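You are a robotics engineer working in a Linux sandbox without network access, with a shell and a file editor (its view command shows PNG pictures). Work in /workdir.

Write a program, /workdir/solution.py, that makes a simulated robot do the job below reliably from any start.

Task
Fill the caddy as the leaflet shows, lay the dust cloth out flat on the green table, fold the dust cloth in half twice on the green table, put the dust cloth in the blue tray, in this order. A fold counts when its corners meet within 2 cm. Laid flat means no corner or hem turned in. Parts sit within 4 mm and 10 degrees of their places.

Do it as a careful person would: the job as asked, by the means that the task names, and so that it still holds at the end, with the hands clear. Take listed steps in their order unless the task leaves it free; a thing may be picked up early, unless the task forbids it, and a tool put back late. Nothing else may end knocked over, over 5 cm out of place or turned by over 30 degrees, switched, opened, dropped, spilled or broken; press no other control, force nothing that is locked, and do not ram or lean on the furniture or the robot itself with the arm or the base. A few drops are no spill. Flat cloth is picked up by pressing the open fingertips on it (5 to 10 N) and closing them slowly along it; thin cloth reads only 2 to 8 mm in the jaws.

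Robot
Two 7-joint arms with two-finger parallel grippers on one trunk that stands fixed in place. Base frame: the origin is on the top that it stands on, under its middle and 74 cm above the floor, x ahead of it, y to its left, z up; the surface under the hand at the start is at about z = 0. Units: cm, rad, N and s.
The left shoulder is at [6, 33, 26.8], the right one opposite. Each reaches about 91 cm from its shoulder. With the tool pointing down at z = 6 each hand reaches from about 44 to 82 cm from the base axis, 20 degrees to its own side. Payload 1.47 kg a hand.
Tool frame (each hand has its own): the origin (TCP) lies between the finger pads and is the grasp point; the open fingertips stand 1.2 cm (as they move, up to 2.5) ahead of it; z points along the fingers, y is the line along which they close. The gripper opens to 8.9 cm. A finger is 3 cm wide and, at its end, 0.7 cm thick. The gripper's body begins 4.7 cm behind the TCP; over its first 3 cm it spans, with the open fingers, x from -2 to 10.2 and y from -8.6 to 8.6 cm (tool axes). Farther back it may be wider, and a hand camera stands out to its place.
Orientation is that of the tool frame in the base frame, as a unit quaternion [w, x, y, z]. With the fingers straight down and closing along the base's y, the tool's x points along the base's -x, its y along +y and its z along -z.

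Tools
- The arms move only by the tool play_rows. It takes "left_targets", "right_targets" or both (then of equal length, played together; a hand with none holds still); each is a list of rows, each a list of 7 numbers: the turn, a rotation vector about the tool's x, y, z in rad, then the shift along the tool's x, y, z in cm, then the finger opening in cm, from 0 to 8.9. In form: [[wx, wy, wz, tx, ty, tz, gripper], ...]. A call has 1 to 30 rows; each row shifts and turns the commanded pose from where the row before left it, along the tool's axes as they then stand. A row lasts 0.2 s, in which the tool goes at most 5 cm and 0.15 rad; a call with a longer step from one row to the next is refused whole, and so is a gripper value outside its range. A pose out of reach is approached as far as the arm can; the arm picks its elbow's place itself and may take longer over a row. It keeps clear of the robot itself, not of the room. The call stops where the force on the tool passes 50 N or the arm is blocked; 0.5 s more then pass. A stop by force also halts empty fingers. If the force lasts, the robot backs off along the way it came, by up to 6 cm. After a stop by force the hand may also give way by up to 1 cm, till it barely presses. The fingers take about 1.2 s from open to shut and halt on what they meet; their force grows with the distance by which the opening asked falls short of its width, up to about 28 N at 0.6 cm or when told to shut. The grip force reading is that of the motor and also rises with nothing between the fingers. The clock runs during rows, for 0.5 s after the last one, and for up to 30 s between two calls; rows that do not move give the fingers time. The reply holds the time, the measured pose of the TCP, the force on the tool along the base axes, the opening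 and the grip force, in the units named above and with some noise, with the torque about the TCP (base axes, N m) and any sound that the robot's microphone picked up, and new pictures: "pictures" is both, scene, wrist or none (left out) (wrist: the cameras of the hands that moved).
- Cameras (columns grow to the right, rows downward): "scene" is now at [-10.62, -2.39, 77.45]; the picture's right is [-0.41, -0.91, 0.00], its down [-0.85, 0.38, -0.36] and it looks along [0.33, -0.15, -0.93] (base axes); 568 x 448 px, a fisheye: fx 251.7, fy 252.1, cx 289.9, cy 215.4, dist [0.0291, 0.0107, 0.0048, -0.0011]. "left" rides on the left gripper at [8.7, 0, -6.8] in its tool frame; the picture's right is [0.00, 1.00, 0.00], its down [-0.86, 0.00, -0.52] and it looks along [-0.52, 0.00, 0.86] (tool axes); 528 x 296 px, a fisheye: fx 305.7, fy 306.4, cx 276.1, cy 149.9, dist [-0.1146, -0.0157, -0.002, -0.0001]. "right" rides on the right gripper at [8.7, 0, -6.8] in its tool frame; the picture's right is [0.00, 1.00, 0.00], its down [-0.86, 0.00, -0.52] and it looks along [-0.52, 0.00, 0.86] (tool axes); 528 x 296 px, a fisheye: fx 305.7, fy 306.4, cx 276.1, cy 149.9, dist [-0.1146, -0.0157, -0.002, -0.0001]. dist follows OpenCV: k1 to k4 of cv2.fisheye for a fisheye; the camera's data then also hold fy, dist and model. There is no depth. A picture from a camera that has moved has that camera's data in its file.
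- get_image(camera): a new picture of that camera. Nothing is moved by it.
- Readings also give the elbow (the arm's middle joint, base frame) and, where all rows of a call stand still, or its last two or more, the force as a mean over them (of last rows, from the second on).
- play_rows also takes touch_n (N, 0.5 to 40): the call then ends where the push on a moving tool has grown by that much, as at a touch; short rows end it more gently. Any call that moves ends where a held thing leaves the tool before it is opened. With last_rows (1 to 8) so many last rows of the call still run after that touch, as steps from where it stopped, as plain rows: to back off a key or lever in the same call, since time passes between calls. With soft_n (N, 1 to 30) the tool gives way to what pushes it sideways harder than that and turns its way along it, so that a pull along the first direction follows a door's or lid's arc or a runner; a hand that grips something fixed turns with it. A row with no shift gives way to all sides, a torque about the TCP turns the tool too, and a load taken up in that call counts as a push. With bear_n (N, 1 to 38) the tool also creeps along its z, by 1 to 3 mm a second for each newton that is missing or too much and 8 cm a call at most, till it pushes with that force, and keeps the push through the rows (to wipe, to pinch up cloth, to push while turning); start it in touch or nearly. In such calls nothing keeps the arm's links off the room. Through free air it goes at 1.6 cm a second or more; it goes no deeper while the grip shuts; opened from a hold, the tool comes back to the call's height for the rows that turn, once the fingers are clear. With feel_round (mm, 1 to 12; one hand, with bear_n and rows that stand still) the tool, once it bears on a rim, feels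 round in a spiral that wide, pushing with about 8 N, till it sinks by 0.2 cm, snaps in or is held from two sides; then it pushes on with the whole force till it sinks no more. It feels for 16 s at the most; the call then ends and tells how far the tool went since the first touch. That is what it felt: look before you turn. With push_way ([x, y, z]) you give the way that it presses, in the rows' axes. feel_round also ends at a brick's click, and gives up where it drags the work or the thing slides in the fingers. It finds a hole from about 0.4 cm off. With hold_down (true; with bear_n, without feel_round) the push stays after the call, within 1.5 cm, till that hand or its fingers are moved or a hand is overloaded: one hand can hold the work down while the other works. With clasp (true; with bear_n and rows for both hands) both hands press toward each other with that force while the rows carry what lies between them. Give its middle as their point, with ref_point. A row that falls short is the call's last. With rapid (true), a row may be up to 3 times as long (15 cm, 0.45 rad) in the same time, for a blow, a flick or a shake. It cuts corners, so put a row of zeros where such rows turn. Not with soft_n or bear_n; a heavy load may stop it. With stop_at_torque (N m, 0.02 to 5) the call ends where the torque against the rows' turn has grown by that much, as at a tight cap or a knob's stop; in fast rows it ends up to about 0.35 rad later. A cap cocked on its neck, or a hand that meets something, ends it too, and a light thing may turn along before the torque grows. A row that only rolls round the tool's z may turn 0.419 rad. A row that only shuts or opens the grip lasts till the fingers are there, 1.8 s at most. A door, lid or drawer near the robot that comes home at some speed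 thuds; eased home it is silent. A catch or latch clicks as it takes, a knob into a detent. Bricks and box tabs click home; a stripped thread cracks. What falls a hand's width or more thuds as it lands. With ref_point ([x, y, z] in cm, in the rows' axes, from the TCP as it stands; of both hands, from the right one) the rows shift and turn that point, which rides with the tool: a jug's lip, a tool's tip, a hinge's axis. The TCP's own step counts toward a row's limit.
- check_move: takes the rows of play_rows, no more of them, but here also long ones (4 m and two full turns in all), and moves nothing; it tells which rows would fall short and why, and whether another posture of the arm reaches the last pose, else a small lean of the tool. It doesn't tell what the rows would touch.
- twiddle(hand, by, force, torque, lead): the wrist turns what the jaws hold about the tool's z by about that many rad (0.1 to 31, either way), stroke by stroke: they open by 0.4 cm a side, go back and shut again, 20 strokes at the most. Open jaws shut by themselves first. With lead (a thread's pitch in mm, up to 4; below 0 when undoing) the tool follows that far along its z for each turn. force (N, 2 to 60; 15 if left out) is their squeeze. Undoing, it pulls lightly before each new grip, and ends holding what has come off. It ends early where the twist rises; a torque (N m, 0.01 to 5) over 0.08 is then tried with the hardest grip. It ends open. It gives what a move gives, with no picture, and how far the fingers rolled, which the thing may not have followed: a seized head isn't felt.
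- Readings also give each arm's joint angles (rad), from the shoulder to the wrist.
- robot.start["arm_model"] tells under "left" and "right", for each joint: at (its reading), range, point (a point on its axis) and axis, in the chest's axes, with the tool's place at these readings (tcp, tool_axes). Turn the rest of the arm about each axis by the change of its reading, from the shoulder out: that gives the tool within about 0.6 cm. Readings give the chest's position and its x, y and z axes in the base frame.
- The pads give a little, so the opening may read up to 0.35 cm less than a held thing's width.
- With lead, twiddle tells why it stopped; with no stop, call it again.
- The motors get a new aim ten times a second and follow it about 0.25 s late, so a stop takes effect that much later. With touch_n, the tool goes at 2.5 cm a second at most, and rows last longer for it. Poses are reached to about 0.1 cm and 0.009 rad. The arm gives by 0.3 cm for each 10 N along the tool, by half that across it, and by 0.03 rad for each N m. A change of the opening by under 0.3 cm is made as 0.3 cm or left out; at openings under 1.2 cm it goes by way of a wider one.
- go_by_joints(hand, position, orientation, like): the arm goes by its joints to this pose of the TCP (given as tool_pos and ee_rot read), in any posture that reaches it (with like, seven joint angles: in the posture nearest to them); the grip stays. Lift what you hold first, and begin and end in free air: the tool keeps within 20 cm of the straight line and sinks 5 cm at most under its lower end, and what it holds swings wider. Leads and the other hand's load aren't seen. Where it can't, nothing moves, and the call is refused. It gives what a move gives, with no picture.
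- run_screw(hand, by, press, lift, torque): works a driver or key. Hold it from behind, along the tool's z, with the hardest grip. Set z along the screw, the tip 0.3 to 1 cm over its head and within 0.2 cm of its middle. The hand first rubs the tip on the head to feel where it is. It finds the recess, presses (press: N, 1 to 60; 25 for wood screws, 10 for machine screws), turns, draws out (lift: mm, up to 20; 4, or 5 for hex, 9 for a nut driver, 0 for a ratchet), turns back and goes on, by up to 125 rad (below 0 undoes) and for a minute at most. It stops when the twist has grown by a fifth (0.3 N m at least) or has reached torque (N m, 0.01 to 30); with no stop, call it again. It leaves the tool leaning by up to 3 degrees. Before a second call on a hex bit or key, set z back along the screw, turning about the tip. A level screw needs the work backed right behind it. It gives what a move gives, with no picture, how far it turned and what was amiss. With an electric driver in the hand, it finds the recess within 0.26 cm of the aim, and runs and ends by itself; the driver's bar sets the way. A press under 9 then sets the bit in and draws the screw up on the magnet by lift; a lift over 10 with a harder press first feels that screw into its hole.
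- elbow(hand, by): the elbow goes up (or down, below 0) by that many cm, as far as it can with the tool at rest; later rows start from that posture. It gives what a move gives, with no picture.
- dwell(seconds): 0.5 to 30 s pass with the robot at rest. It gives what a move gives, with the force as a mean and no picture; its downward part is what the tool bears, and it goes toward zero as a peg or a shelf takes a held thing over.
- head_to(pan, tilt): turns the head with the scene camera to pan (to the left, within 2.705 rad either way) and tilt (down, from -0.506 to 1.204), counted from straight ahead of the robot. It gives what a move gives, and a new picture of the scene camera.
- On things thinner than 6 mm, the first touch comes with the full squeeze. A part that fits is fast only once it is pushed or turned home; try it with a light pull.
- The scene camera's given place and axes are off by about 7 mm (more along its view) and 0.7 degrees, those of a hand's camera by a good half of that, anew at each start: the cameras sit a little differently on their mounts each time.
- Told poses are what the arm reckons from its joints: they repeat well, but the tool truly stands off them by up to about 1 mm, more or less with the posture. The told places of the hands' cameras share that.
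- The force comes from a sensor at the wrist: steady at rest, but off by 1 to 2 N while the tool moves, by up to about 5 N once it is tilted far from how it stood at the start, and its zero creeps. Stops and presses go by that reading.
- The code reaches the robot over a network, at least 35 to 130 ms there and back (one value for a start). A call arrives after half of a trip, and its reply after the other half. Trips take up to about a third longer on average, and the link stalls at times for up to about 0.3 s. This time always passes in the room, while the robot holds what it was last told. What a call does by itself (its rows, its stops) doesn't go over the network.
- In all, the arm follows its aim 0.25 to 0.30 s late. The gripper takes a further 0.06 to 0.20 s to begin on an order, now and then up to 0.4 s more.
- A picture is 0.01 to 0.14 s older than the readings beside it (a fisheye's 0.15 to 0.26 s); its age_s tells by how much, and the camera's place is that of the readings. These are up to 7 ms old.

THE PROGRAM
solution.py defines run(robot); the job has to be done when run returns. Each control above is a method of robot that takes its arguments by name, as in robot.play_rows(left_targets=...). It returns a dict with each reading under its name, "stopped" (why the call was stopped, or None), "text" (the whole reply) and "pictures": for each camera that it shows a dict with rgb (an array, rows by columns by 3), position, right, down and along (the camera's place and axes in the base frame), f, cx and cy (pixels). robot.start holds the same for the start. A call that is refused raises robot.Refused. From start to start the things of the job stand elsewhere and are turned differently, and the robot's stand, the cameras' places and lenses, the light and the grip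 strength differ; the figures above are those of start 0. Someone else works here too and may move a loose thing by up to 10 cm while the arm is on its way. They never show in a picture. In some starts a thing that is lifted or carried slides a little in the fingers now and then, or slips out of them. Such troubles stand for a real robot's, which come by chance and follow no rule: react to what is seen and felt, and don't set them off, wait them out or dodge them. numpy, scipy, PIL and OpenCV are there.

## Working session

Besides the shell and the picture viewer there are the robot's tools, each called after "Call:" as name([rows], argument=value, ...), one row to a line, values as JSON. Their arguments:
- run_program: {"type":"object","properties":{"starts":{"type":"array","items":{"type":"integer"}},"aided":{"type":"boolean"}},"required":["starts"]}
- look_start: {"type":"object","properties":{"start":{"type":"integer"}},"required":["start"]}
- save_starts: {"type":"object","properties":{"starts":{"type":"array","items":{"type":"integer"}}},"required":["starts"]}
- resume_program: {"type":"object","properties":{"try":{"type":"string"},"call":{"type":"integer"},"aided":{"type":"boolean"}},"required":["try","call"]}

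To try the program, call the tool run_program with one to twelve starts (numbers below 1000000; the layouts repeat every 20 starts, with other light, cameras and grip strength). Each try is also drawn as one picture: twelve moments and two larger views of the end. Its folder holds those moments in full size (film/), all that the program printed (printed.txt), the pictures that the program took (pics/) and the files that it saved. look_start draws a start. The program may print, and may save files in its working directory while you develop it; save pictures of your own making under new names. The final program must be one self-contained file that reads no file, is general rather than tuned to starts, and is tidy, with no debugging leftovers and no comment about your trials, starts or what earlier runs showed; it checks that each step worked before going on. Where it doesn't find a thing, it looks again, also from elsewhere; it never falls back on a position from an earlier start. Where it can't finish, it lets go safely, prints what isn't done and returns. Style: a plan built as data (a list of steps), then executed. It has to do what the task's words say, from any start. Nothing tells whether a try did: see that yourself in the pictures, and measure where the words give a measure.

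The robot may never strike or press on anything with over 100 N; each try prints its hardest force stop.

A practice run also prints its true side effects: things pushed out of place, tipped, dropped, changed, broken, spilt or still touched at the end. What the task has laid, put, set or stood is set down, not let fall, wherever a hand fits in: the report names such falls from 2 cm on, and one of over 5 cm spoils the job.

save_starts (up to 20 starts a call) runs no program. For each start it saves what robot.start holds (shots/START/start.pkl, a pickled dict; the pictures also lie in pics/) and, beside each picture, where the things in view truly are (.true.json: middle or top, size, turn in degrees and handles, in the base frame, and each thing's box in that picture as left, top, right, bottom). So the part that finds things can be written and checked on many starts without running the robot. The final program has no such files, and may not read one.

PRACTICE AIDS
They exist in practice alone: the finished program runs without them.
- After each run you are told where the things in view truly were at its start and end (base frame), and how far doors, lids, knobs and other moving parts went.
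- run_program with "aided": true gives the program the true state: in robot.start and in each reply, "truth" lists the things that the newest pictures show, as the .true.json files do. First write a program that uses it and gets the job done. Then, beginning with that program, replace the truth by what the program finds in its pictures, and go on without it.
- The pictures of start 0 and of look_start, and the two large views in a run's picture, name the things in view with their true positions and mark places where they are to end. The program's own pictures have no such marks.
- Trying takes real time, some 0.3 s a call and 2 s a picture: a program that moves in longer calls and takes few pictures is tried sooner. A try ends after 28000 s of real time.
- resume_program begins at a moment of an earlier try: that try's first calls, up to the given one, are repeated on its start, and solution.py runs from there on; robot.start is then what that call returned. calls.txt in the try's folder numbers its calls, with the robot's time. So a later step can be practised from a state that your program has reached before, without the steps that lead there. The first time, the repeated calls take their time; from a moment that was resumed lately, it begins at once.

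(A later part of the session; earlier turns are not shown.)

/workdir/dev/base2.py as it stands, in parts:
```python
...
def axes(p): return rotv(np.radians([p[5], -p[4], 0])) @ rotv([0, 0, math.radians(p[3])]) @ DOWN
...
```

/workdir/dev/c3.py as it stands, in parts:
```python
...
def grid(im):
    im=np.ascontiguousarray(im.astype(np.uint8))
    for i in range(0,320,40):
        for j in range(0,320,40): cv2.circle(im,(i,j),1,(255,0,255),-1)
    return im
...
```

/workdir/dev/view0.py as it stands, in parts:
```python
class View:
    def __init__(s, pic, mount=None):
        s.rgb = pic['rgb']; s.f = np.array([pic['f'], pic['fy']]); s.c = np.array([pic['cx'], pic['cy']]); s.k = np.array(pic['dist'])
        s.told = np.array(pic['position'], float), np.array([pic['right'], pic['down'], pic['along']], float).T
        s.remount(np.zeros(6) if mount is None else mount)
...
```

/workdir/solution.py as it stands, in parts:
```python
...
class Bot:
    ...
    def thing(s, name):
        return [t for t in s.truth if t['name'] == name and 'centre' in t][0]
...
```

View /workdir/my/a.png

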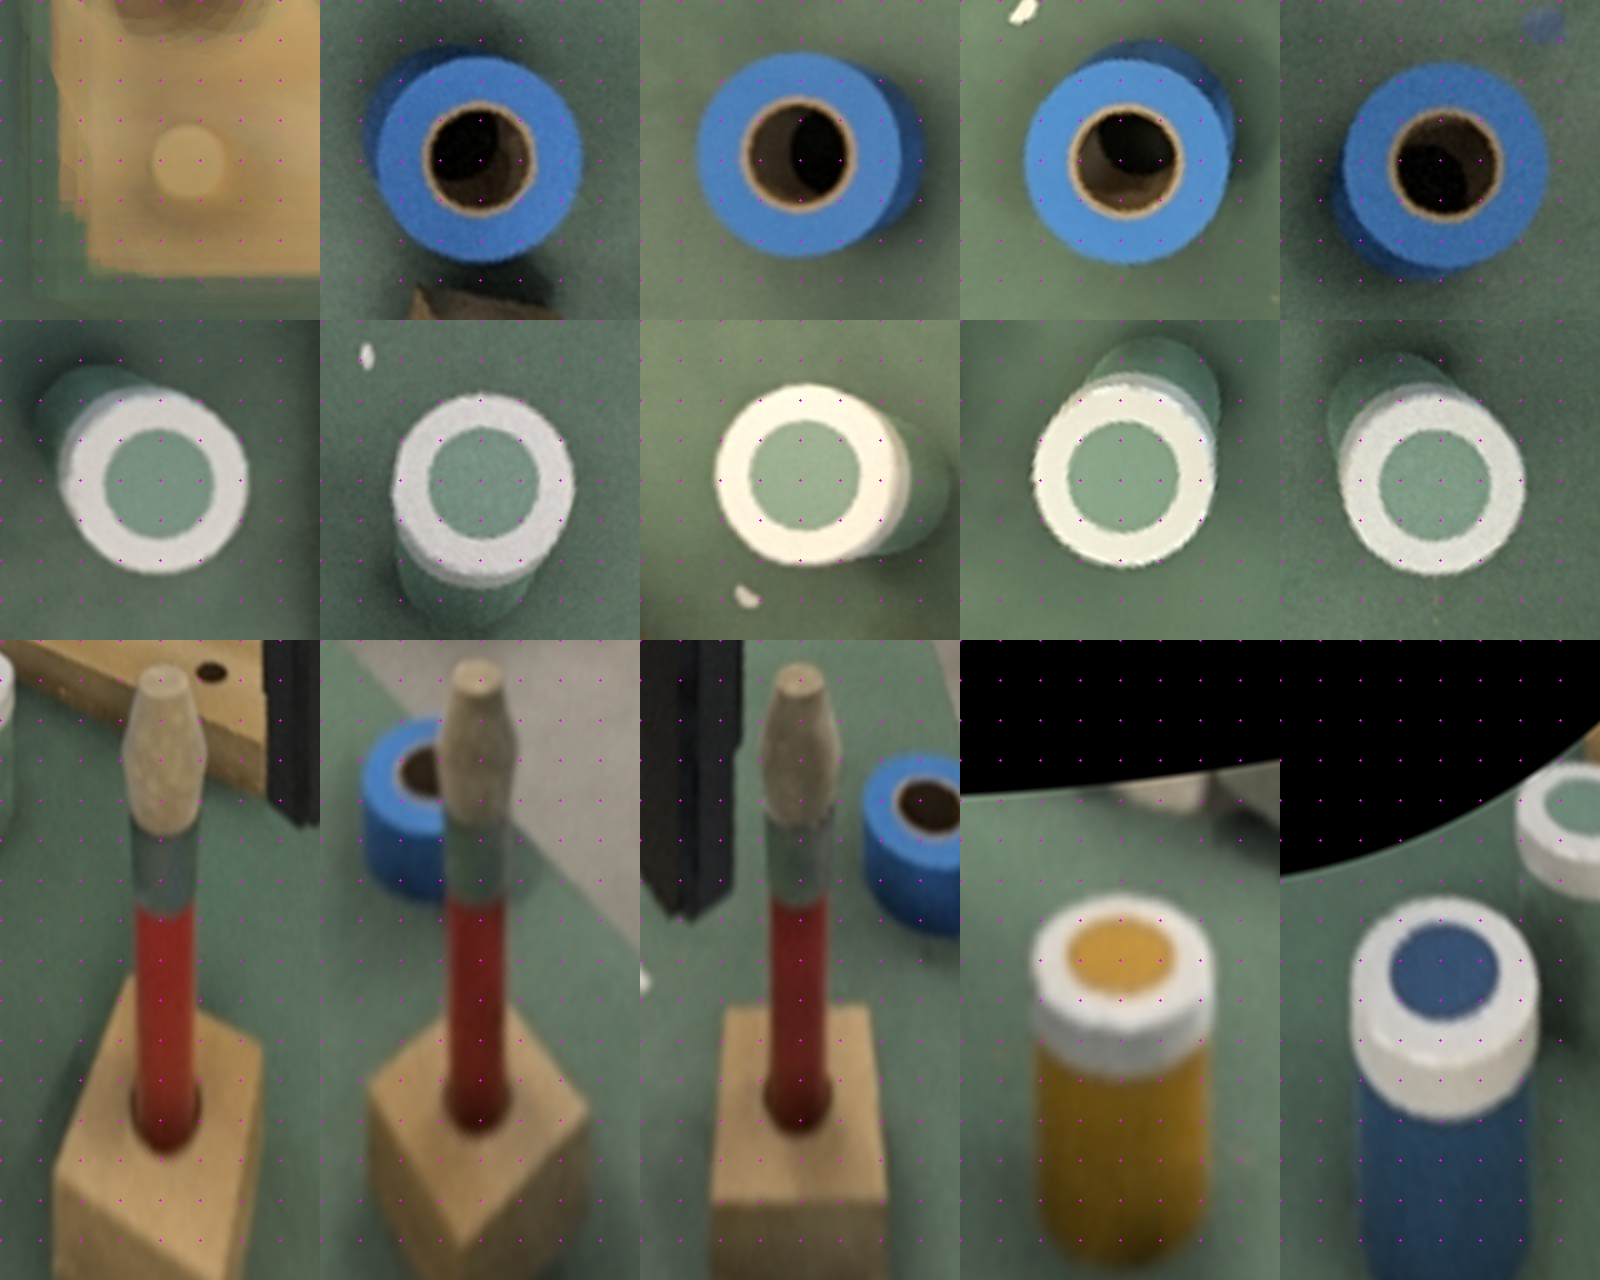

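```bash
cd /workdir && mkdir -p src
cat > src/a_base.py <<'EOF'
"""Fill the caddy, then spread the dust cloth, fold it twice and put it in the tray.

Lengths are in cm and angles in degrees.  A pose is (x, y, z, yaw, lean_x, lean_y); for a
hand, the lean is how far its fingers point away from straight down, and toward where.
"""
import math

import cv2
import numpy as np
from scipy.ndimage import gaussian_filter1d
from scipy.optimize import least_squares
from scipy.spatial.transform import Rotation

LEFT, RIGHT = 'left', 'right'
SHOULDER = {LEFT: np.array([6.0, 33.0]), RIGHT: np.array([6.0, -33.0])}
UP = np.array([0.0, 0.0, 1.0])
FINGERS_DOWN = np.diag([-1.0, 1.0, -1.0])
WIDE_OPEN = 8.9


class Trouble(Exception):
    """A step did not come off."""


# ---------------------------------------------------------------- geometry

def norm(v):
    return np.linalg.norm(v, axis=-1)


def unit(angle):
    return np.array([math.cos(math.radians(angle)), math.sin(math.radians(angle))])


def heading(v):
    return math.degrees(math.atan2(v[1], v[0]))


def nearest(angle, reference, period=360):
    """The equivalent of an angle that lies nearest to a reference."""
    return reference + (angle - reference + period / 2) % period - period / 2


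def rotation(vector):
    return cv2.Rodrigues(np.radians(np.asarray(vector, float)))[0]


def pose(xy, z=0.0, yaw=0.0, lean=(0.0, 0.0)):
    return np.array([xy[0], xy[1], z, yaw, lean[0], lean[1]], float)


def frame(p):
    return rotation([p[5], -p[4], 0]) @ rotation([0, 0, p[3]])


def tool_axes(p):
    return frame(p) @ FINGERS_DOWN


def to_base(p, points):
    return np.asarray(points, float) @ frame(p).T + p[:3]


def to_local(p, points):
    return (np.asarray(points, float) - p[:3]) @ frame(p)


def at_height(p, z):
    return np.array([p[0], p[1], z, *p[3:]])


def shifted(p, xy=(0.0, 0.0), z=0.0):
    return p + [xy[0], xy[1], z, 0, 0, 0]


def azimuth(hand, xy):
    return heading(np.asarray(xy[:2]) - SHOULDER[hand])


def easy_pose(hand, xy, z, pitch=0.0, turn=0.0):
    """Hand pose with the wrist turned from its middle and the fingers pitched to the camera's side."""
    way = azimuth(hand, xy) + turn
    return pose(xy, z, way + 180, unit(way) * pitch)


# ---------------------------------------------------------------- pictures

class Grid:
    """Cells over a part of the table; rows run along x and columns along y."""

    def __init__(self, x_from, x_to, y_from, y_to, cell):
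        self.cell = cell
        self.origin = np.array([x_from, y_from], float)
        self.xy = np.stack(np.meshgrid(np.arange(x_from, x_to, cell), np.arange(y_from, y_to, cell),
                                       indexing='ij'), -1)

    @classmethod
    def around(cls, xy, radius, cell):
        return cls(xy[0] - radius, xy[0] + radius + cell / 2, xy[1] - radius, xy[1] + radius + cell / 2, cell)

    def points(self, z):
        return np.dstack([self.xy, np.full(self.xy.shape[:2], float(z))])


class View:
    """A fisheye picture with the place it was taken from."""

    def __init__(self, picture, mount):
        self.rgb = picture['rgb'].astype(np.float32)
        self.focus = np.array([picture['f'], picture['fy']])
        self.middle = np.array([picture['cx'], picture['cy']])
        self.distortion = np.array(picture['dist'])
        self.told_place = np.array(picture['position'], float)
        self.told_axes = np.array([picture['right'], picture['down'], picture['along']], float).T
        self.remount(mount)

    def remount(self, mount):
        """Correct the told place by a shift and a turn of the camera on its mount."""
        self.place = self.told_place + self.told_axes @ mount[:3]
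        self.axes = self.told_axes @ rotation(mount[3:])

    def project(self, points):
        q = (np.asarray(points, float) - self.place) @ self.axes
        off_axis = norm(q[..., :2]) + 1e-9
        angle = np.arctan2(off_axis, q[..., 2])
        bent = angle * (1 + sum(k * angle ** (2 * i + 2) for i, k in enumerate(self.distortion)))
        pixels = q[..., :2] * (bent / off_axis)[..., None] * self.focus + self.middle
        pixels[angle > 1.05] = -99
        return pixels.astype(np.float32)

    def colours(self, points):
        """The colours seen at a table of points; NaN where they are out of the picture."""
        return cv2.remap(self.rgb, self.project(points), None, cv2.INTER_LINEAR, borderValue=(np.nan,) * 3)


def warmth(rgb):
    return rgb[..., 0] - rgb[..., 2]


def blueness(rgb):
    return rgb[..., 2] - rgb[..., 0]


def whiteness(rgb):
    return np.minimum(rgb[..., 0], rgb[..., 2])


def redness(rgb):
    return 100 * np.log((rgb[..., 0] + 12) / (rgb[..., 1] + 12))


def lightness(rgb):
    return rgb[..., 0]


def match(image, grid, paint, radius, yaws=(0,)):
    """Best likeness of an image to a pattern paint(u, v) at each cell, and the yaw that gives it."""
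    xy = Grid.around((0, 0), round(radius / grid.cell) * grid.cell, grid.cell).xy
    seen = (~np.isnan(image)).astype(np.float32)
    image = np.nan_to_num(image - np.nanmean(image)).astype(np.float32)
    best, best_yaw = np.zeros(image.shape), np.zeros(image.shape)

    def total(values, kernel):
        return cv2.filter2D(values, -1, kernel.astype(np.float32), borderType=cv2.BORDER_CONSTANT)

    for yaw in yaws:
        pattern = paint(xy @ unit(yaw), xy @ unit(yaw + 90))
        used = ~np.isnan(pattern)
        pattern, used = np.nan_to_num(pattern), used / used.sum()
        share = total(seen, used) + 1e-6
        mean, pattern_mean = total(image, used) / share, total(seen, used * pattern) / share
        spread = total(image ** 2, used) / share - mean ** 2
        pattern_spread = total(seen, used * pattern ** 2) / share - pattern_mean ** 2
        likeness = (total(image, used * pattern) / share - mean * pattern_mean) / np.sqrt(
            (np.maximum(spread, 0) + 40) * (np.maximum(pattern_spread, 0) + 1e-3))
        likeness *= np.clip(share / 0.75, 0, 1)
        best_yaw[likeness > best] = yaw
        best = np.maximum(best, likeness)
    return best, best_yaw


def peak(values):
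    return np.unravel_index(np.argmax(values), values.shape)


# ---------------------------------------------------------------- fitting shapes to edges
# A shape is a function of the camera's place in the thing's own frame.  It gives the thing's
# visible edges, each as points, tangents, and the way in which a colour channel rises there.

def circle_edge(middle, radius, rising, count=32, facing=None):
    """A level circle; the channel rises outward (+1) or inward (-1).  With facing, only that side."""
    angles = np.arange(count) * 2 * np.pi / count
    out = np.stack([np.cos(angles), np.sin(angles), 0 * angles], 1)
    if facing is not None:
        out = out[out[:, :2] @ facing[:2] > 0.3 * norm(facing[:2])]
    return middle + out * radius, np.cross(UP, out), out * rising


def line_edge(start, end, rising, count=16):
    points = np.linspace(start, end, count)
    tangent = (points[-1] - points[0]) / norm(points[-1] - points[0])
    return points, np.tile(tangent, (count, 1)), np.tile(rising, (count, 1))


def snap_edges(view, shape, channel, where, reach):
    """Pair the edge points of a shape with the rays on which the picture has those edges."""
    points, tangents, ways = map(np.vstack, zip(*shape(to_local(where, view.place))))
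    step, rim = 0.03, 10
    offsets = np.arange(-reach - rim * step, reach + rim * step, step)
    probes = to_base(where, points[:, None] + ways[:, None] * offsets[:, None])
    slope = gaussian_filter1d(channel(view.colours(probes)), 2.5, axis=1, order=1)[:, rim:-rim]
    in_view = ~np.isnan(slope).any(1)
    slope = np.nan_to_num(slope)
    steepest = slope.argmax(1)
    good = in_view & (steepest > 0) & (steepest < slope.shape[1] - 1) & (slope.max(1) > 1.2)
    steepest = steepest[good]
    before, top, after = (slope[good, steepest + i] for i in (-1, 0, 1))
    found = offsets[rim + steepest] + step * (before - after) / (2 * (before - 2 * top + after) - 1e-9)
    rays = (to_base(where, points[good] + ways[good] * found[:, None]) - view.place) @ view.axes
    return points[good], tangents[good], rays, len(points)


def edge_misses(view, pairs, where):
    """By how many pixels each edge point misses its ray."""
    points, tangents, rays, _ = pairs
    across = np.cross(rays @ view.axes.T, tangents @ frame(where).T)
    sight = to_base(where, points) - view.place
    return view.focus[0] * (across * sight).sum(1) / (norm(across) * norm(sight))


def fit_shape(views, shape, channel, guess, slack, reaches=(0.9, 0.5, 0.3), mount=None):
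    """Fit a thing's pose, within a slack for each number, and the camera's mount if one is given.

    Returns the pose, the share of the edges that each view bears out, and the mount.
    """
    slack = np.concatenate([slack, np.full(6, 0.0 if mount is None else 0.3)])
    start = np.concatenate([guess, np.zeros(6) if mount is None else mount])
    free = np.flatnonzero(slack)

    def apply(change):
        values = start.copy()
        values[free] += change
        if mount is not None:
            for view in views:
                view.remount(values[6:])
        return values

    def misses(change):
        where = apply(change)[:6]
        return np.concatenate([edge_misses(v, p, where) for v, p in zip(views, pairs)] + [0.3 * change / slack[free]])

    change = np.zeros(len(free))
    for reach in reaches:
        where = apply(change)[:6]
        pairs = [snap_edges(view, shape, channel, where, reach) for view in views]
        change = least_squares(misses, change, loss='cauchy', f_scale=2 * reach, max_nfev=25).x
    values = apply(change)
    shares = [np.sum(np.abs(edge_misses(v, p, values[:6])) < 1.5) / p[3] for v, p in zip(views, pairs)]
    return values[:6], shares, values[6:]

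EOF
cat > src/b_parts.py <<'EOF'

# ---------------------------------------------------------------- the caddy and its parts

CADDY_HALF, CADDY_TOP = np.array([10.02, 6.24]), 2.5
WELLS = {'yellow pot': (6.21, 2.78), 'blue pot': (0.0, 2.78), 'green pot': (-6.21, 2.78)}
BRUSH_HOLE, PEG = (6.22, -3.32), (-5.48, -3.35)
WELL_RADIUS, HOLE_RADIUS, PEG_RADIUS, PEG_TOP = 2.32, 0.81, 1.1, 5.4
POT_HEIGHT, LID_RADIUS, DOT_RADIUS = 6.0, 2.27, 1.38
TAPE_HEIGHT, TAPE_RADIUS, CORE_RADIUS = 2.4, 2.55, 1.43
BRUSH_FOOT, BRUSH_LENGTH, HANDLE_LENGTH, HANDLE_RADIUS, FERRULE_RADIUS = 0.6, 12.5, 7.0, 0.7, 0.8
LEAFLET_HALF, LEAFLET_HEIGHT, LEAFLET_SLOPE, LEAFLET_DEPTH = 21.0, 26.5, 0.45, 19.3
RIGHT_SIDE = Grid(2, 60, -104, -12, 0.3)
FLAT_ON_TABLE = (5, 5, 0, 0, 0, 0)


def caddy_shape(camera):
    edges = [circle_edge((*well, CADDY_TOP), WELL_RADIUS, +1) for well in WELLS.values()]
    edges.append(circle_edge((*BRUSH_HOLE, CADDY_TOP), HOLE_RADIUS, +1, 16))
    for angle in (0, 90, 180, 270):
        out, along = np.append(unit(angle), 0), np.append(unit(angle + 90), 0)
        middle, half = out * (np.abs(out[:2]) @ CADDY_HALF), np.abs(along[:2]) @ CADDY_HALF - 0.8
        if (camera - middle) @ out < 0:
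            middle = middle + UP * CADDY_TOP
        edges.append(line_edge(middle - along * half, middle + along * half, -out))
    return edges


def pot_shape(camera):
    lid = UP * POT_HEIGHT
    return [circle_edge(lid, DOT_RADIUS, +1), circle_edge(lid, LID_RADIUS, -1, facing=-camera)]


def tape_shape(camera):
    top = UP * TAPE_HEIGHT
    return [circle_edge(top, CORE_RADIUS, +1), circle_edge(top, TAPE_RADIUS, -1)]


def brush_shape(camera):
    side = np.append(unit(heading(camera) + 90), 0)
    edges = [line_edge(way * HANDLE_RADIUS + UP * 2.8, way * HANDLE_RADIUS + UP * 6.4, -way, 10)
             for way in (side, -side)]
    points, tangents, _ = circle_edge(UP * HANDLE_LENGTH, FERRULE_RADIUS, +1, 24, facing=camera)
    return edges + [(points, tangents, np.tile(-UP, (len(points), 1)))]


def caddy_pattern(u, v):
    outside = np.maximum(np.abs(u) - CADDY_HALF[0], np.abs(v) - CADDY_HALF[1])
    pattern = np.where(outside < 0, 1.0, np.where(outside < 2, 0.0, np.nan))
    for well in WELLS.values():
        pattern[np.hypot(u - well[0], v - well[1]) < WELL_RADIUS] = 0.35
    pattern[np.hypot(u - BRUSH_HOLE[0], v - BRUSH_HOLE[1]) < HOLE_RADIUS] = 0.1
    return pattern


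def ring_pattern(inner, outer, middle):
    def pattern(u, v):
        r = np.hypot(u, v)
        return np.select([r < inner, r < outer, r < outer + 0.9], [middle, 1.0, 0.15], np.nan)
    return pattern


def leaflet_pattern(u, v):
    """The foot of the leaflet's face lies along u, and the face leans back toward +v."""
    outside = np.maximum(np.abs(u) - LEAFLET_HALF, -v)
    return np.where((outside < 2.5) & (v < 2.5), (outside < 0) * 1.0, np.nan)


def best_place(views, grid, z, channel, pattern, radius, yaws=(0,)):
    """The pose at which one of the views looks most like a pattern at a height, and how much."""
    found = []
    for view in views:
        likeness, yaw = match(channel(view.colours(grid.points(z))), grid, pattern, radius, yaws)
        cell = peak(likeness)
        found.append((likeness[cell], pose(grid.xy[cell], 0, yaw[cell])))
    return max(found, key=lambda f: f[0])


def find_leaflet(views):
    """Pose of the middle of the leaflet's front foot, or None."""
    def paper(rgb):
        return np.clip(redness(rgb), -40, 0) + np.minimum(whiteness(rgb), 150) / 4
    likeness, where = best_place(views, Grid(2, 40, -112, -25, 0.5), 0, paper, leaflet_pattern, 24, range(60, 121, 3))
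    return where if likeness > 0.55 else None


def blot_out_leaflet(view, leaflet):
    """Paint over the leaflet, whose drawings look like the parts."""
    low, high = np.array([0, 0.3, 0]), np.array([0, LEAFLET_HEIGHT * LEAFLET_SLOPE + 1.5, LEAFLET_HEIGHT])
    face = np.linspace(low, high, 30)[:, None] + np.linspace(-LEAFLET_HALF, LEAFLET_HALF, 40)[:, None] * [1, 0, 0]
    pixels = view.project(to_base(leaflet, face))
    colour = np.median(view.rgb, (0, 1)).tolist()
    for row in range(face.shape[0] - 1):
        for column in range(face.shape[1] - 1):
            quad = pixels[row:row + 2, column:column + 2].reshape(4, 2)[[0, 1, 3, 2]]
            if (quad != -99).all():
                cv2.fillConvexPoly(view.rgb, quad.round().astype(np.int32), colour)


def find_caddy(views, grid, yaws=range(0, 360, 6)):
    likeness, where = best_place(views, grid, CADDY_TOP, warmth, caddy_pattern, 14.5, yaws)
    return where if likeness > 0.6 else None


def lid_name(view, where):
    """Which pot it is, by the colour of its dot against its white lid."""
    dot, ring = (np.nanmedian(view.colours(to_base(where, circle_edge(UP * POT_HEIGHT, r, 1)[0])[None])[0], 0)
                 for r in (0.7, 1.8))
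    red, _, blue = np.log((dot + 5) / (ring + 5))
    return 'yellow pot' if red - blue > 0.3 else 'blue pot' if blue - red > 0.35 else 'green pot'


def find_pot(views, grid, name, foot=0.0):
    found = []
    for view in views:
        likeness, _ = match(whiteness(view.colours(grid.points(foot + POT_HEIGHT))), grid,
                            ring_pattern(DOT_RADIUS, LID_RADIUS, 0.25), 3.3)
        while likeness.max() > 0.55:
            rough = pose(grid.xy[peak(likeness)], foot)
            likeness[norm(grid.xy - rough[:2]) < 3.5] = 0
            where, (share,), _ = fit_shape([view], pot_shape, whiteness, rough, FLAT_ON_TABLE, (0.5, 0.3))
            if share > 0.6 and lid_name(view, where) == name:
                found.append((share, where))
    return max(found, key=lambda f: f[0])[1] if found else None


def find_tape(views, grid, foot=0.0):
    found = []
    for view in views:
        likeness, rough = best_place([view], grid, foot + TAPE_HEIGHT, blueness,
                                     ring_pattern(CORE_RADIUS, TAPE_RADIUS, 0.0), 3.6)
        if likeness > 0.55:
            where, (share,), _ = fit_shape([view], tape_shape, blueness, at_height(rough, foot), FLAT_ON_TABLE, (0.5, 0.3))
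            found.append((share, where))
    share, where = max(found, key=lambda f: f[0], default=(0, None))
    return where if share > 0.6 else None


def find_brush(views, grid, foot=BRUSH_FOOT):
    """The brush stands where a plumb line runs through red from end to end of its handle."""
    def red_along(view, heights):
        colours = [redness(view.colours(grid.points(foot + z))) for z in heights]
        return np.mean(np.clip((np.nan_to_num(colours) - 40) / 30, 0, 1), 0)

    score = sum(red_along(view, np.linspace(1.8, 6.2, 9)) - 0.5 * red_along(view, (0.0, 7.3, 8.0)) for view in views)
    if score.max() < 0.5:
        return None
    rough = pose(grid.xy[peak(score)], foot)
    where, shares, _ = fit_shape(views, brush_shape, redness, rough, FLAT_ON_TABLE, (0.6, 0.4, 0.3))
    return where if max(shares) > 0.55 else None

EOF
cat > dev/lib.py <<'EOF'
import glob, json, pickle, time, sys
for f in sorted(glob.glob('/workdir/src/*.py')): exec(compile(open(f).read(), f, 'exec'))
np.set_printoptions(precision=2, suppress=True, linewidth=160)
def load_pic(png):
    d = json.load(open(png[:-4] + '.json')); d['rgb'] = cv2.imread(png)[..., ::-1].copy(); return d
def load_view(png, mount=np.zeros(6)): return View(load_pic(png), mount)
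def save(name, im): cv2.imwrite('/workdir/my/' + name, np.nan_to_num(im).clip(0, 255).astype(np.uint8)[..., ::-1] if im.ndim == 3 else np.nan_to_num(im).clip(0,255).astype(np.uint8))
EOF
cat > dev/c4.py <<'EOF'
exec(open('dev/lib.py').read())
N={'yellow pot':'yellow paint sample','blue pot':'blue paint sample','green pot':'green paint sample','tape':'small tape roll','brush':'round sash brush'}
for s in [0,1,3,4,5,6,7,9,14,15,16,19]:
    t0=time.time()
    T={t['name']:t for t in json.load(open(f'runs/012_start{s}/truth.json')) if 'centre' in t}
    L=lambda n,m=np.zeros(6): load_view(f'runs/012_start{s}/pics/{n}_right.png',m)
    sv=[L('004'),L('007')]
    lf=find_leaflet(sv); tl=T['leaflet']; foot=np.array(tl['centre'][:2])+unit(nearest(tl['yaw'],90,180)-90)*9.65
    out=[s,'leaf',None if lf is None else np.r_[lf[:2]-foot,lf[3]-nearest(tl['yaw'],90,180)]]
    for v in sv: blot_out_leaflet(v,lf)
    c=find_caddy(sv,Grid(2,60,-104,-12,.5))
    vs=[L(n) for n in ('010','013','015')]+sv
    c,sh,m=fit_shape(vs,caddy_shape,lightness,c,(5,5,0,20,0,0),(1.3,.8,.5,.3,.3),mount=np.zeros(6))
    tc=T['touch-up caddy']; out+=['caddy',np.r_[c[:2]-tc['centre'][:2],nearest(c[3]-tc['yaw'],0)],np.round(sh,1)]
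    print(*out,'%.1fs'%(time.time()-t0)); out=['   ']
    for n in N:
        f=(lambda v,g:find_tape(v,g)) if n=='tape' else (lambda v,g:find_brush(v,g)) if n=='brush' else (lambda v,g:find_pot(v,g,n))
        w=f(sv,RIGHT_SIDE); tr=np.array(T[N[n]]['centre'][:2]); out+=[n[:2],None if w is None else w[:2]-tr]
        k={'tape':'018','brush':'020','green pot':'022'}.get(n)
        if k: w=f([L(k,m)],Grid.around(tr,12,.2)); out+=['/',None if w is None else w[:2]-tr]
    print(*out,'%.1fs'%(time.time()-t0))
EOF
python3 dev/c4.py
```

```text
0 leaf [ 0.05 -1.43 -2.  ] caddy [-0.05  0.13 -0.56] [0.9 1.  0.9 1.  0.9] 1.6s
    ye [-0.03  0.29] bl [-0.09 -0.04] gr [-0.03 -0.09] / [0.05 0.06] ta [-0.09  0.28] / [0.05 0.14] br [-0.04  0.13] / [-0.16  0.21] 2.2s
1 leaf [-0.11 -0.66 -1.  ] caddy [-0.  -0.1  0.2] [1. 1. 1. 1. 1.] 1.6s
    ye [ 0.04 -0.1 ] bl [ 0.03 -0.13] gr [ 0.08 -0.07] / [ 0.03 -0.17] ta [ 0.11 -0.14] / [ 0.07 -0.19] br [ 0.1  -0.01] / None 2.0s
3 leaf [0.65 0.   0.  ] caddy [ 0.02  0.04 -0.25] [0.9 1.  0.9 0.8 1. ] 1.5s
    ye [ 0.   -0.07] bl [ 0.05 -0.15] gr [ 0.03 -0.01] / [0.11 0.01] ta [-0.05 -0.09] / [ 0.03 -0.02] br [0.13 0.11] / [-0.07  0.09] 2.0s
4 leaf [-0.41  1.06  1.  ] caddy [-0.01  0.18 -0.36] [0.9 1.  0.9 1.  1. ] 1.5s
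    ye [-0.05  0.13] bl [-0.18  0.17] gr [-0.13  0.03] / [-0.02  0.19] ta [-0.1   0.23] / [-0.01  0.21] br [-0.03  0.34] / None 2.0s
5 leaf [ 0.27  0.03 -1.  ] caddy [0.02 0.01 0.2 ] [0.8 0.9 0.9 0.6 1. ] 1.6s
    ye [-0.02  0.13] bl [0.1  0.12] gr [0.02 0.07] / [0.15 0.09] ta [0.19 0.07] / [0.12 0.09] br [0.16 0.17] / [-0.03  0.16] 2.1s
6 leaf [ 0.06 -0.51  0.  ] caddy [-0.14 -0.18 -0.1 ] [0.9 1.  0.9 0.8 0.9] 1.5s
    ye [-0.09 -0.17] bl [-0.   -0.19] gr [-0.05 -0.21] / [-0.11 -0.23] ta [-0.07 -0.18] / [-0.04 -0.22] br [-0.03 -0.02] / [-0.22 -0.16] 2.1s
7 leaf [0.25 0.   0.  ] caddy [-0.04 -0.11  0.3 ] [0.8 1.  0.9 0.7 1. ] 1.6s
    ye [ 0.14 -0.11] bl [0.05 0.11] gr [0.13 0.09] / [ 0.05 -0.12] ta [-0.1  -0.02] / [-0.03 -0.15] br [0.1 0.2] / [-0.21 -0.05] 2.1s
9 leaf [-0.05  0.93  2.  ] caddy [-0.05 -0.09 -0.26] [0.9 1.  0.9 0.9 1. ] 1.6s
    ye [-0.15 -0.53] bl [-0.22 -0.33] gr [-0.02 -0.42] / [ 0.09 -0.05] ta [-0.17 -0.27] / [-0.04 -0.16] br [-0.07 -0.11] / None 2.1s
14 leaf [-0.35  0.    0.  ] caddy [-0.09 -0.12  0.78] [0.9 1.  0.9 0.6 1. ] 1.6s
    ye [-0.07 -0.02] bl [-0.15 -0.13] gr [-0.12 -0.25] / [ 0.02 -0.12] ta [ 0.06 -0.11] / [ 0.03 -0.09] br [0.05 0.02] / [-0.17 -0.05] 2.1s
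15 leaf [-0.75  0.    0.  ] caddy [ 0.03 -0.14  0.39] [1.  0.9 1.  1.  1. ] 1.6s
    ye [ 0.   -0.13] bl [-0.01  0.01] gr [-0.08 -0.17] / [ 0.02 -0.18] ta [-0.06 -0.1 ] / [ 0.1  -0.19] br [-0.05  0.  ] / None 2.1s
16 leaf [0.65 0.5  0.  ] caddy [0.06 0.13 0.22] [1.  0.9 1.  0.9 0.9] 1.6s
    ye [0.05 0.1 ] bl [0.03 0.09] gr [0.03 0.1 ] / [0.12 0.14] ta [0.07 0.1 ] / [0.15 0.09] br [0.18 0.22] / [-0.03  0.16] 2.1s
19 leaf [-0.05 -0.4   0.  ] caddy [-0.11 -0.07  0.1 ] [0.9 0.9 0.8 1.  1. ] 1.6s
    ye [ 0.   -0.34] bl [-0.22 -0.17] gr [-0.2  -0.14] / [-0.03 -0.02] ta [-0.07 -0.37] / [-0.03 -0.09] br [-0.01 -0.07] / None 2.1s
```

```bash
cd /workdir && python3 - <<'EOF'
import re
a=open('src/a_base.py').read()
a=a.replace('''                                       indexing='ij'), -1)
''','''                                       indexing='ij'), -1)
        self.possible = np.ones(self.xy.shape[:2], bool)
''')
a=a.replace("likeness *= np.clip(share / 0.75, 0, 1)","likeness *= np.clip(share / 0.75, 0, 1) * grid.possible")
a=a.replace('''def to_base(p, points):''','''def pose_of(place, axes, yaw_near):
    """The pose with this place and frame."""
    up = axes[:, 2]
    lean = -up[:2] / (norm(up[:2]) + 1e-12) * math.degrees(math.acos(np.clip(up[2], -1, 1)))
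    ahead = rotation([lean[1], -lean[0], 0]).T @ axes[:, 0]
    return pose(place, place[2], nearest(heading(ahead), yaw_near), lean)


def carried(thing, before, after):
    """Where a thing goes that rides with something which goes from one pose to another."""
    return pose_of(to_base(after, to_local(before, thing[:3])), frame(after) @ frame(before).T @ frame(thing),
                   thing[3] + after[3] - before[3])


def to_base(p, points):''')
open('src/a_base.py','w').write(a)
b=open('src/b_parts.py').read()
b=re.sub(r'def blot_out_leaflet.*?\n\n\n','',b,flags=re.S)
b=b.replace("RIGHT_SIDE = Grid(2, 60, -104, -12, 0.3)\n","")
b=b.replace("    if score.max() < 0.5:","    score *= grid.possible\n    if score.max() < 0.5:")
open('src/b_parts.py','w').write(b)
EOF
cat > src/c_arms.py <<'EOF'

# ---------------------------------------------------------------- the arms

class Arms:
    """Moves the hands through poses and keeps the newest readings."""

    def __init__(self, robot):
        self.robot = robot
        self.reading = robot.start
        self.opening = {LEFT: WIDE_OPEN, RIGHT: WIDE_OPEN}
        self.mount = {camera: np.zeros(6) for camera in (LEFT, RIGHT, 'scene')}

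    def pose(self, hand):
        place = np.array(self.reading[hand + '_tool_pos'], float)
        w, x, y, z = self.reading[hand + '_ee_rot']
        roll = math.degrees(self.reading[hand + '_joint angles'][6]) * (1 if hand == RIGHT else -1)
        return pose_of(place, Rotation.from_quat([x, y, z, w]).as_matrix() @ FINGERS_DOWN,
                       azimuth(hand, place) + 180 - roll)

    def width(self, hand):
        return self.reading[hand + '_grip_width']

    def force(self, hand):
        return np.array(self.reading.get(hand + '_mean force') or self.reading[hand + '_ft_force'], float)

    def look(self, camera):
        return View(self.robot.get_image(camera=camera)['pictures'][camera], self.mount[camera])

    def play(self, rows, **options):
        """Play rows for one or both hands; False if they were stopped or fell short."""
        for first in range(0, max(map(len, rows.values())), 30):
            self.reading = self.robot.play_rows(
                **{hand + '_targets': some[first:first + 30] for hand, some in rows.items()}, **options)
            if self.reading['stopped'] or 'out of reach' in self.reading['text']:
                return False
        return True

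    def rows(self, hand, start, goal, count):
        path = np.linspace(start, goal, count + 1)
        axes = [tool_axes(p) for p in path]
        return [[*Rotation.from_matrix(axes[i].T @ axes[i + 1]).as_rotvec().tolist(),
                 *(axes[i].T @ (path[i + 1, :3] - path[i, :3])).tolist(), float(self.opening[hand])]
                for i in range(count)]

    def move(self, *stations, step=4.5, rest=0, opening=None, **options):
        """Go through stations, each {hand: pose}, at step cm a row; False if the way was not finished."""
        self.opening.update(opening or {})
        now = {hand: self.pose(hand) for hand in set(opening or {}).union(*stations)}
        rows = {hand: [] for hand in now}
        for station in stations:
            count = max(math.ceil(max(norm((goal - now[hand])[:3]) / step,
                                      (abs((goal - now[hand])[3]) + norm((goal - now[hand])[4:])) / 8.4, 1))
                        for hand, goal in station.items())
            for hand in now:
                rows[hand] += self.rows(hand, now[hand], station.get(hand, now[hand]), count)
            now.update(station)
        for hand in now:
            rows[hand] += self.rows(hand, now[hand], now[hand], 1) * rest
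        return self.play(rows, **options)

    def go(self, *stations, **options):
        """A move that has to get there."""
        if not self.move(*stations, **options):
            raise Trouble(self.reading['stopped'] or 'a pose is out of reach')

    def fingers(self, opening, rest=1):
        self.move(opening=opening, rest=rest)

    def rise(self, hand, z, **options):
        here = self.pose(hand)
        return self.move({hand: at_height(here, max(z, here[2]))}, **options)


def hand_outline(opening):
    """Points on the outside of a gripper with its camera, in the frame of its pose."""
    points = [(x, side * (opening / 2 + thickness * part), z)
              for z, thickness in ((-2.5, 0.7), (-1.0, 1.1), (0.5, 1.7), (2.5, 2.8), (4.7, 4.15), (7.5, 4.15))
              for x in (-1.5, 0, 1.5) for side in (-1, 1) for part in (0, 0.5, 1)]
    points += [(x, y, z) for x in (-10.2, -8, -6, -4) for y in (-2.5, 0, 2.5) for z in (4.7, 9)]
    points += [(*unit(angle) * (5, 6.5), z) for angle in range(0, 360, 30) for z in (9, 16)]
    return np.array(points)


def gap_to_post(points, xy, radius, top):
    return np.maximum(norm(points[..., :2] - xy[:2]) - radius, points[..., 2] - top)


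def gap_to_box(points, where, half, top):
    return np.maximum((np.abs(to_local(where, points)[..., :2]) - half).max(-1), points[..., 2] - top)


def gap_to_leaflet(points, leaflet):
    u, v, z = np.moveaxis(to_local(leaflet, points), -1, 0)
    return np.max([np.abs(u) - LEAFLET_HALF, 0.9 * (z * LEAFLET_SLOPE - v), v - LEAFLET_DEPTH, z - LEAFLET_HEIGHT], 0)


def wrist_in_reach(hand, p):
    """Whether the wrist is neither too near its shoulder nor too far from it, and within its roll."""
    wrist = to_base(p, UP * 27)
    return 19.5 < norm(wrist[:2] - SHOULDER[hand]) < 71 and abs(p[3] - 180 - azimuth(hand, wrist)) < 168

EOF
cat > src/d_caddy.py <<'EOF'

# ---------------------------------------------------------------- filling the caddy

class Part:
    """What is known of a part.  Its pose is that of the middle of its foot."""

    def __init__(self, seat, seat_z, rim_z, table_z, height, radius, width, grip_z, shape, channel, find):
        self.seat, self.seat_z, self.rim_z, self.table_z = seat, seat_z, rim_z, table_z
        self.height, self.radius, self.width, self.grip_z = height, radius, width, grip_z
        self.shape, self.channel, self.find = shape, channel, find


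def pot(name):
    return Part(WELLS[name], 0.5, CADDY_TOP, 0.0, POT_HEIGHT, LID_RADIUS, 4.5, 5.8, pot_shape, whiteness,
                lambda views, grid, foot: find_pot(views, grid, name, foot))


PARTS = {name: pot(name) for name in WELLS}
PARTS['tape roll'] = Part(PEG, CADDY_TOP, PEG_TOP, 0.0, TAPE_HEIGHT, TAPE_RADIUS, 5.0, 2.9, tape_shape, blueness, find_tape)
PARTS['brush'] = Part(BRUSH_HOLE, 0.5, CADDY_TOP, BRUSH_FOOT, BRUSH_LENGTH, 1.1, 2.0, 8.5, brush_shape, redness, find_brush)
LOOKOUTS = [pose((28, -78), 42, 150, unit(-30) * 25), pose((30, -55), 42, 180, (25, 0)),
            pose((30, -36), 40, 180, (20, 0)), pose((38, -66), 36, 180, (10, 0)), pose((28, -84), 36, 120, (0, -10))]
TRAVEL_Z = 23.0


class Caddy:
    """The right hand's work at the caddy."""

    def __init__(self, arms):
        self.arms = arms
        self.leaflet = self.where = None
        self.parts = {}
        self.seated = set()

    def grid(self, near=None, cell=0.3):
        """Where to search: round a place or the whole side of the table, but not on the leaflet's drawings."""
        grid = Grid(2, 60, -104, -8, cell) if near is None else Grid.around(near, 16 + 20 * cell, cell)
        if self.leaflet is not None:
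            grid.possible = gap_to_leaflet(grid.points(0), self.leaflet) > 1.5
        return grid

    def seat(self, name):
        part = PARTS[name]
        return pose(to_base(self.where, (*part.seat, 0)), part.seat_z)

    def note_caddy(self, view):
        """Bring the caddy's pose up to date from a view; False if it isn't seen."""
        for rough in (lambda: self.where, lambda: find_caddy([view], self.grid(self.where, 0.5))):
            guess = rough()
            if guess is not None:
                where, (share,), _ = fit_shape([view], caddy_shape, lightness, guess, (5, 5, 0, 20, 0, 0))
                if share > 0.25:
                    self.where = where
                    self.parts.update({name: self.seat(name) for name in self.seated})
                    return True
        return False

    def note_parts(self, views, names):
        """Bring the poses of parts on the table up to date; gives the names of those seen."""
        found = {name: PARTS[name].find(views, self.grid(self.parts.get(name)), PARTS[name].table_z) for name in names}
        found = {name: where for name, where in found.items() if where is not None}
        self.parts.update(found)
        return set(found)

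    def survey(self, names):
        """Look over the table from one place after another till the caddy and these parts are found."""
        views = []
        self.where = None
        for name in names:
            self.parts.pop(name, None)
        self.arms.rise(RIGHT, 40)
        for lookout in LOOKOUTS:
            self.arms.go({RIGHT: lookout}, rest=1)
            views.append(self.arms.look(RIGHT))
            if len(views) < 2:
                continue
            self.leaflet = find_leaflet(views)
            self.where = find_caddy(views, self.grid(cell=0.5))
            self.note_parts(views, [name for name in names if name not in self.parts])
            if self.where is not None and self.leaflet is not None and set(names) <= set(self.parts):
                return views
        if self.where is None:
            raise Trouble('the caddy was not found')
        return views

    def calibrate(self):
        """See the caddy from three sides, which shows how the camera really sits on the hand."""
        for _ in range(3):
            views = self.survey(list(PARTS))[:2]
            close = []
            for turn in (-75, 0, 75):
                station = pose(self.where[:2] + (3, 0), TRAVEL_Z, 180 + turn)
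                self.arms.go({RIGHT: station}, rest=1)
                close.append(self.arms.look(RIGHT))
            where, shares, mount = fit_shape(close + views, caddy_shape, lightness, self.where, (5, 5, 0, 20, 0, 0),
                                             (1.3, 0.8, 0.5, 0.3, 0.3), np.zeros(6))
            if min(shares[:3]) > 0.5:
                self.where, self.arms.mount[RIGHT] = where, mount
                return
        raise Trouble('the caddy could not be measured')

    def room(self, points, but=None):
        """The least gap between some points and the things on the table."""
        gaps = [gap_to_post(points, SHOULDER[RIGHT], 8.0, 60), gap_to_box(points, self.where, CADDY_HALF, CADDY_TOP - 1.2),
                gap_to_post(points, to_base(self.where, (*PEG, 0)), PEG_RADIUS, PEG_TOP) + (9 if but == 'tape roll' else 0)]
        if self.leaflet is not None:
            gaps.append(gap_to_leaflet(points, self.leaflet) - 0.5)
        for name, where in self.parts.items():
            if name != but:
                gaps.append(gap_to_post(points, where, PARTS[name].radius, where[2] + PARTS[name].height))
        if but != 'brush' and 'brush' in self.parts and 'brush' not in self.seated:
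            gaps.append(gap_to_post(points, self.parts['brush'], 2.9, 2.5))
        return min(gap.min() for gap in gaps)

    def roomiest(self, name, stations, opening):
        """Of some hand poses, the one with enough room, little pitch and a short turn of the wrist."""
        outline = hand_outline(opening)
        yaw = self.arms.pose(RIGHT)[3]

        def merit(p):
            room = min(self.room(to_base(shifted(p, z=lift), outline), name) for lift in (0, 2, 4))
            return min(room, 2.0) - norm(p[4:]) / 15 - abs(p[3] - yaw) / 400 - abs(p[3] - 180 - azimuth(RIGHT, p)) / 400

        stations = [p for p in stations if wrist_in_reach(RIGHT, p)]
        if not stations:
            raise Trouble(f'the {name} is out of reach')
        return max(stations, key=merit)

    def grasp_pose(self, name):
        part, where = PARTS[name], self.parts[name]
        return self.roomiest(name, [easy_pose(RIGHT, where, where[2] + part.grip_z, pitch, turn)
                                    for turn in range(-160, 161, 10) for pitch in (0, -12, 12, -22)], part.width + 1.6)

    def pick(self, name):
        """Take a part up; gives its pose and the hand's at the moment of gripping."""
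        part, arms = PARTS[name], self.arms
        loose = [other for other in PARTS if other not in self.seated]
        for _ in range(5):
            if name not in self.parts:
                self.survey(loose)
            if name not in self.parts:
                raise Trouble(f'the {name} was not found')
            grasp = self.grasp_pose(name)
            hover = at_height(grasp, self.parts[name][2] + part.height + 4.5)
            if name == 'brush':
                hover = shifted(hover, unit(grasp[3]) * -3)
            hover[2] = max(hover[2], 11)
            arms.go({RIGHT: at_height(arms.pose(RIGHT), TRAVEL_Z - 5)}, {RIGHT: at_height(hover, TRAVEL_Z - 5)}, {RIGHT: hover},
                    opening={RIGHT: part.width + 1.6}, rest=1)
            before = self.parts[name]
            view = arms.look(RIGHT)
            self.note_caddy(view)
            if name not in self.note_parts([view], loose):
                del self.parts[name]
                continue
            if norm((self.parts[name] - before)[:2]) > 1.0:
                continue
            grasp[:2] = self.parts[name][:2]
            arms.go({RIGHT: at_height(grasp, hover[2] - 1)})
            if arms.move({RIGHT: grasp}, step=0.5, touch_n=6):
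                arms.fingers({RIGHT: 0})
                if abs(arms.width(RIGHT) - part.width) < 0.6:
                    return self.parts.pop(name), arms.pose(RIGHT)
                arms.fingers({RIGHT: part.width + 1.6})
            arms.rise(RIGHT, hover[2])
        raise Trouble(f'the {name} could not be gripped')

    def see_in_hand(self, name, view, expected):
        """The held part's pose as the hand's camera shows it, or None."""
        part = PARTS[name]
        fits = [fit_shape([view], part.shape, part.channel, shifted(expected, z=-sunk), (0.5, 0.5, 1, 0, 3, 3), (0.7, 0.4, 0.3))
                for sunk in (0, 0.8, 1.6)]
        where, (share,), _ = max(fits, key=lambda fit: round(fit[1][0], 1))
        return where if share > 0.55 else None

    def carry_height(self, name, start, goal, held):
        """The lowest height at which the hand and the part it holds pass over everything between two poses."""
        part = PARTS[name]
        foot = np.vstack([circle_edge((0, 0, 0), part.radius, 1, 12)[0]])
        outline = np.vstack([hand_outline(part.width), to_local(start, to_base(held, foot))])
        z = start[2] - held[2] + max(part.rim_z, 3.7) + 1.0
        while z < TRAVEL_Z + 2 and min(self.room(to_base(at_height(p, z), outline)) for p in np.linspace(start, goal, 30)) < 1.2:
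            z += 1.0
        return z

    def place(self, name, held, grasp):
        """Carry the held part to its seat, let it down into it and let go."""
        part, arms = PARTS[name], self.arms

        def over_seat(yaw):
            return carried(arms.pose(RIGHT), held, pose(self.seat(name), part.seat_z, yaw))

        for _ in range(4):
            here = arms.pose(RIGHT)
            goal = self.roomiest(name, [over_seat(held[3] + turn) for turn in range(-360, 361, 10)], part.width + 1.0)
            z = self.carry_height(name, here, goal, held)
            arms.go({RIGHT: at_height(here, z)}, step=2)
            arms.go({RIGHT: at_height(goal, z)}, step=3, rest=1)
            view = arms.look(RIGHT)
            held = self.see_in_hand(name, view, carried(held, here, arms.pose(RIGHT)))
            if held is None:
                raise Trouble(f'the {name} is not in the fingers')
            before = self.seat(name)
            if not self.note_caddy(view):
                raise Trouble('the caddy is not where it was')
            if norm((self.seat(name) - before)[:2]) < 1.0:
                break
        goal = over_seat(held[3])
        rim = shifted(goal, z=part.rim_z - part.seat_z + 0.6)
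        arms.go({RIGHT: at_height(rim, arms.pose(RIGHT)[2])}, {RIGHT: rim}, step=1.5, rest=1)
        arms.go({RIGHT: rim})
        arms.move({RIGHT: shifted(goal, z=-0.1)}, step=0.2, touch_n=5)
        if arms.pose(RIGHT)[2] > goal[2] + 0.6:
            down = (tool_axes(arms.pose(RIGHT)).T @ -UP).tolist()
            arms.move(opening={RIGHT: 0}, rest=2, bear_n=8, feel_round=4, push_way=down)
        arms.fingers({RIGHT: part.width + 1.0})
        arms.rise(RIGHT, part.seat_z + part.height + 4, step=2)

    def is_seated(self, name):
        part, arms = PARTS[name], self.arms
        here = arms.pose(RIGHT)
        arms.go({RIGHT: at_height(here, 18)}, {RIGHT: at_height(shifted(here, unit(here[3]) * -3), 18)}, rest=1)
        view = arms.look(RIGHT)
        self.note_caddy(view)
        where = part.find([view], Grid.around(self.seat(name), 6, 0.2), part.seat_z)
        return where is not None and norm((where - self.seat(name))[:2]) < 0.35

    def stow(self, name):
        self.place(name, *self.pick(name))
        if not self.is_seated(name):
            raise Trouble(f'the {name} does not sit in its place')
        self.seated.add(name)
        self.parts[name] = self.seat(name)

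EOF
cat > dev/spy.py <<'EOF'

# ---- dev only
import sys, time, json, pickle, traceback
np.set_printoptions(precision=2, suppress=True, linewidth=200)
LOG = open('log.txt', 'w', buffering=1)
def log(*a): print(*a, file=LOG)
class Spy:
    def __init__(s, robot): s.r = robot; s.start = robot.start; s.n = 0; s.truth = robot.start.get('truth', [])
    def __getattr__(s, name):
        f = getattr(s.r, name)
        def call(**kw):
            r = f(**kw); s.n += 1
            if r.get('truth'): s.truth = r['truth']
            who = '>'.join(fr.name for fr in traceback.extract_stack()[:-1] if fr.name not in ('play', 'move', 'go', 'run', '<module>', 'call', 'wrapped') and 'solution' in fr.filename)
            if name == 'get_image': log(s.n, who, 'PIC', kw['camera']); return r
            if 'left_tool_pos' not in r: log(s.n, who, name, r['text'][:100]); return r
            a = Arms.__new__(Arms); a.reading = r
            hands = [h for h in (LEFT, RIGHT) if h + '_targets' in kw or kw.get('hand') == h]
            odd = [l[:150] for l in r['text'].split('\n') if any(w in l for w in ('reach', 'sound', 'short', 'felt', 'sank'))]
            log(s.n, who, 't%.0f' % r['t'], *[f"{h[0]}{a.pose(h).round(1).tolist()} F{a.force(h).round(1).tolist()} w{a.width(h)}" for h in hands], (r['stopped'] or '')[-45:], *odd)
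            return r
        return call
def trace(owner, *names):
    for name in names:
        def make(f, name):
            def wrapped(*a, **k):
                r = f(*a, **k); log('   =', name, *[x for x in a if isinstance(x, str)], str(r)[:300].replace('array', '').replace('\n', '')); return r
            return wrapped
        if isinstance(owner, dict): owner[name] = make(owner[name], name)
        else: setattr(owner, name, make(getattr(owner, name), name))
EOF
cat > dev/build.sh <<'EOF'
#!/bin/bash
cd /workdir; cat src/*.py > solution.py
if [ -n "$1" ]; then cat dev/spy.py "$1" >> solution.py; fi
python3 -m py_compile solution.py && wc -l solution.py
EOF
chmod +x dev/build.sh
cat > dev/tail_caddy.py <<'EOF'
trace(Caddy, 'note_caddy', 'see_in_hand', 'is_seated', 'pick', 'seat' if 0 else 'carry_height')
def run(robot):
    robot = Spy(robot); arms = Arms(robot); caddy = Caddy(arms)
    try:
        caddy.calibrate(); log('mount', arms.mount[RIGHT], caddy.where, caddy.leaflet, caddy.parts)
        for name in PARTS: caddy.stow(name)
        print('ok')
    except Trouble as e: print('TROUBLE', e)
EOF
dev/build.sh dev/tail_caddy.py
```

```text
785 solution.py
```

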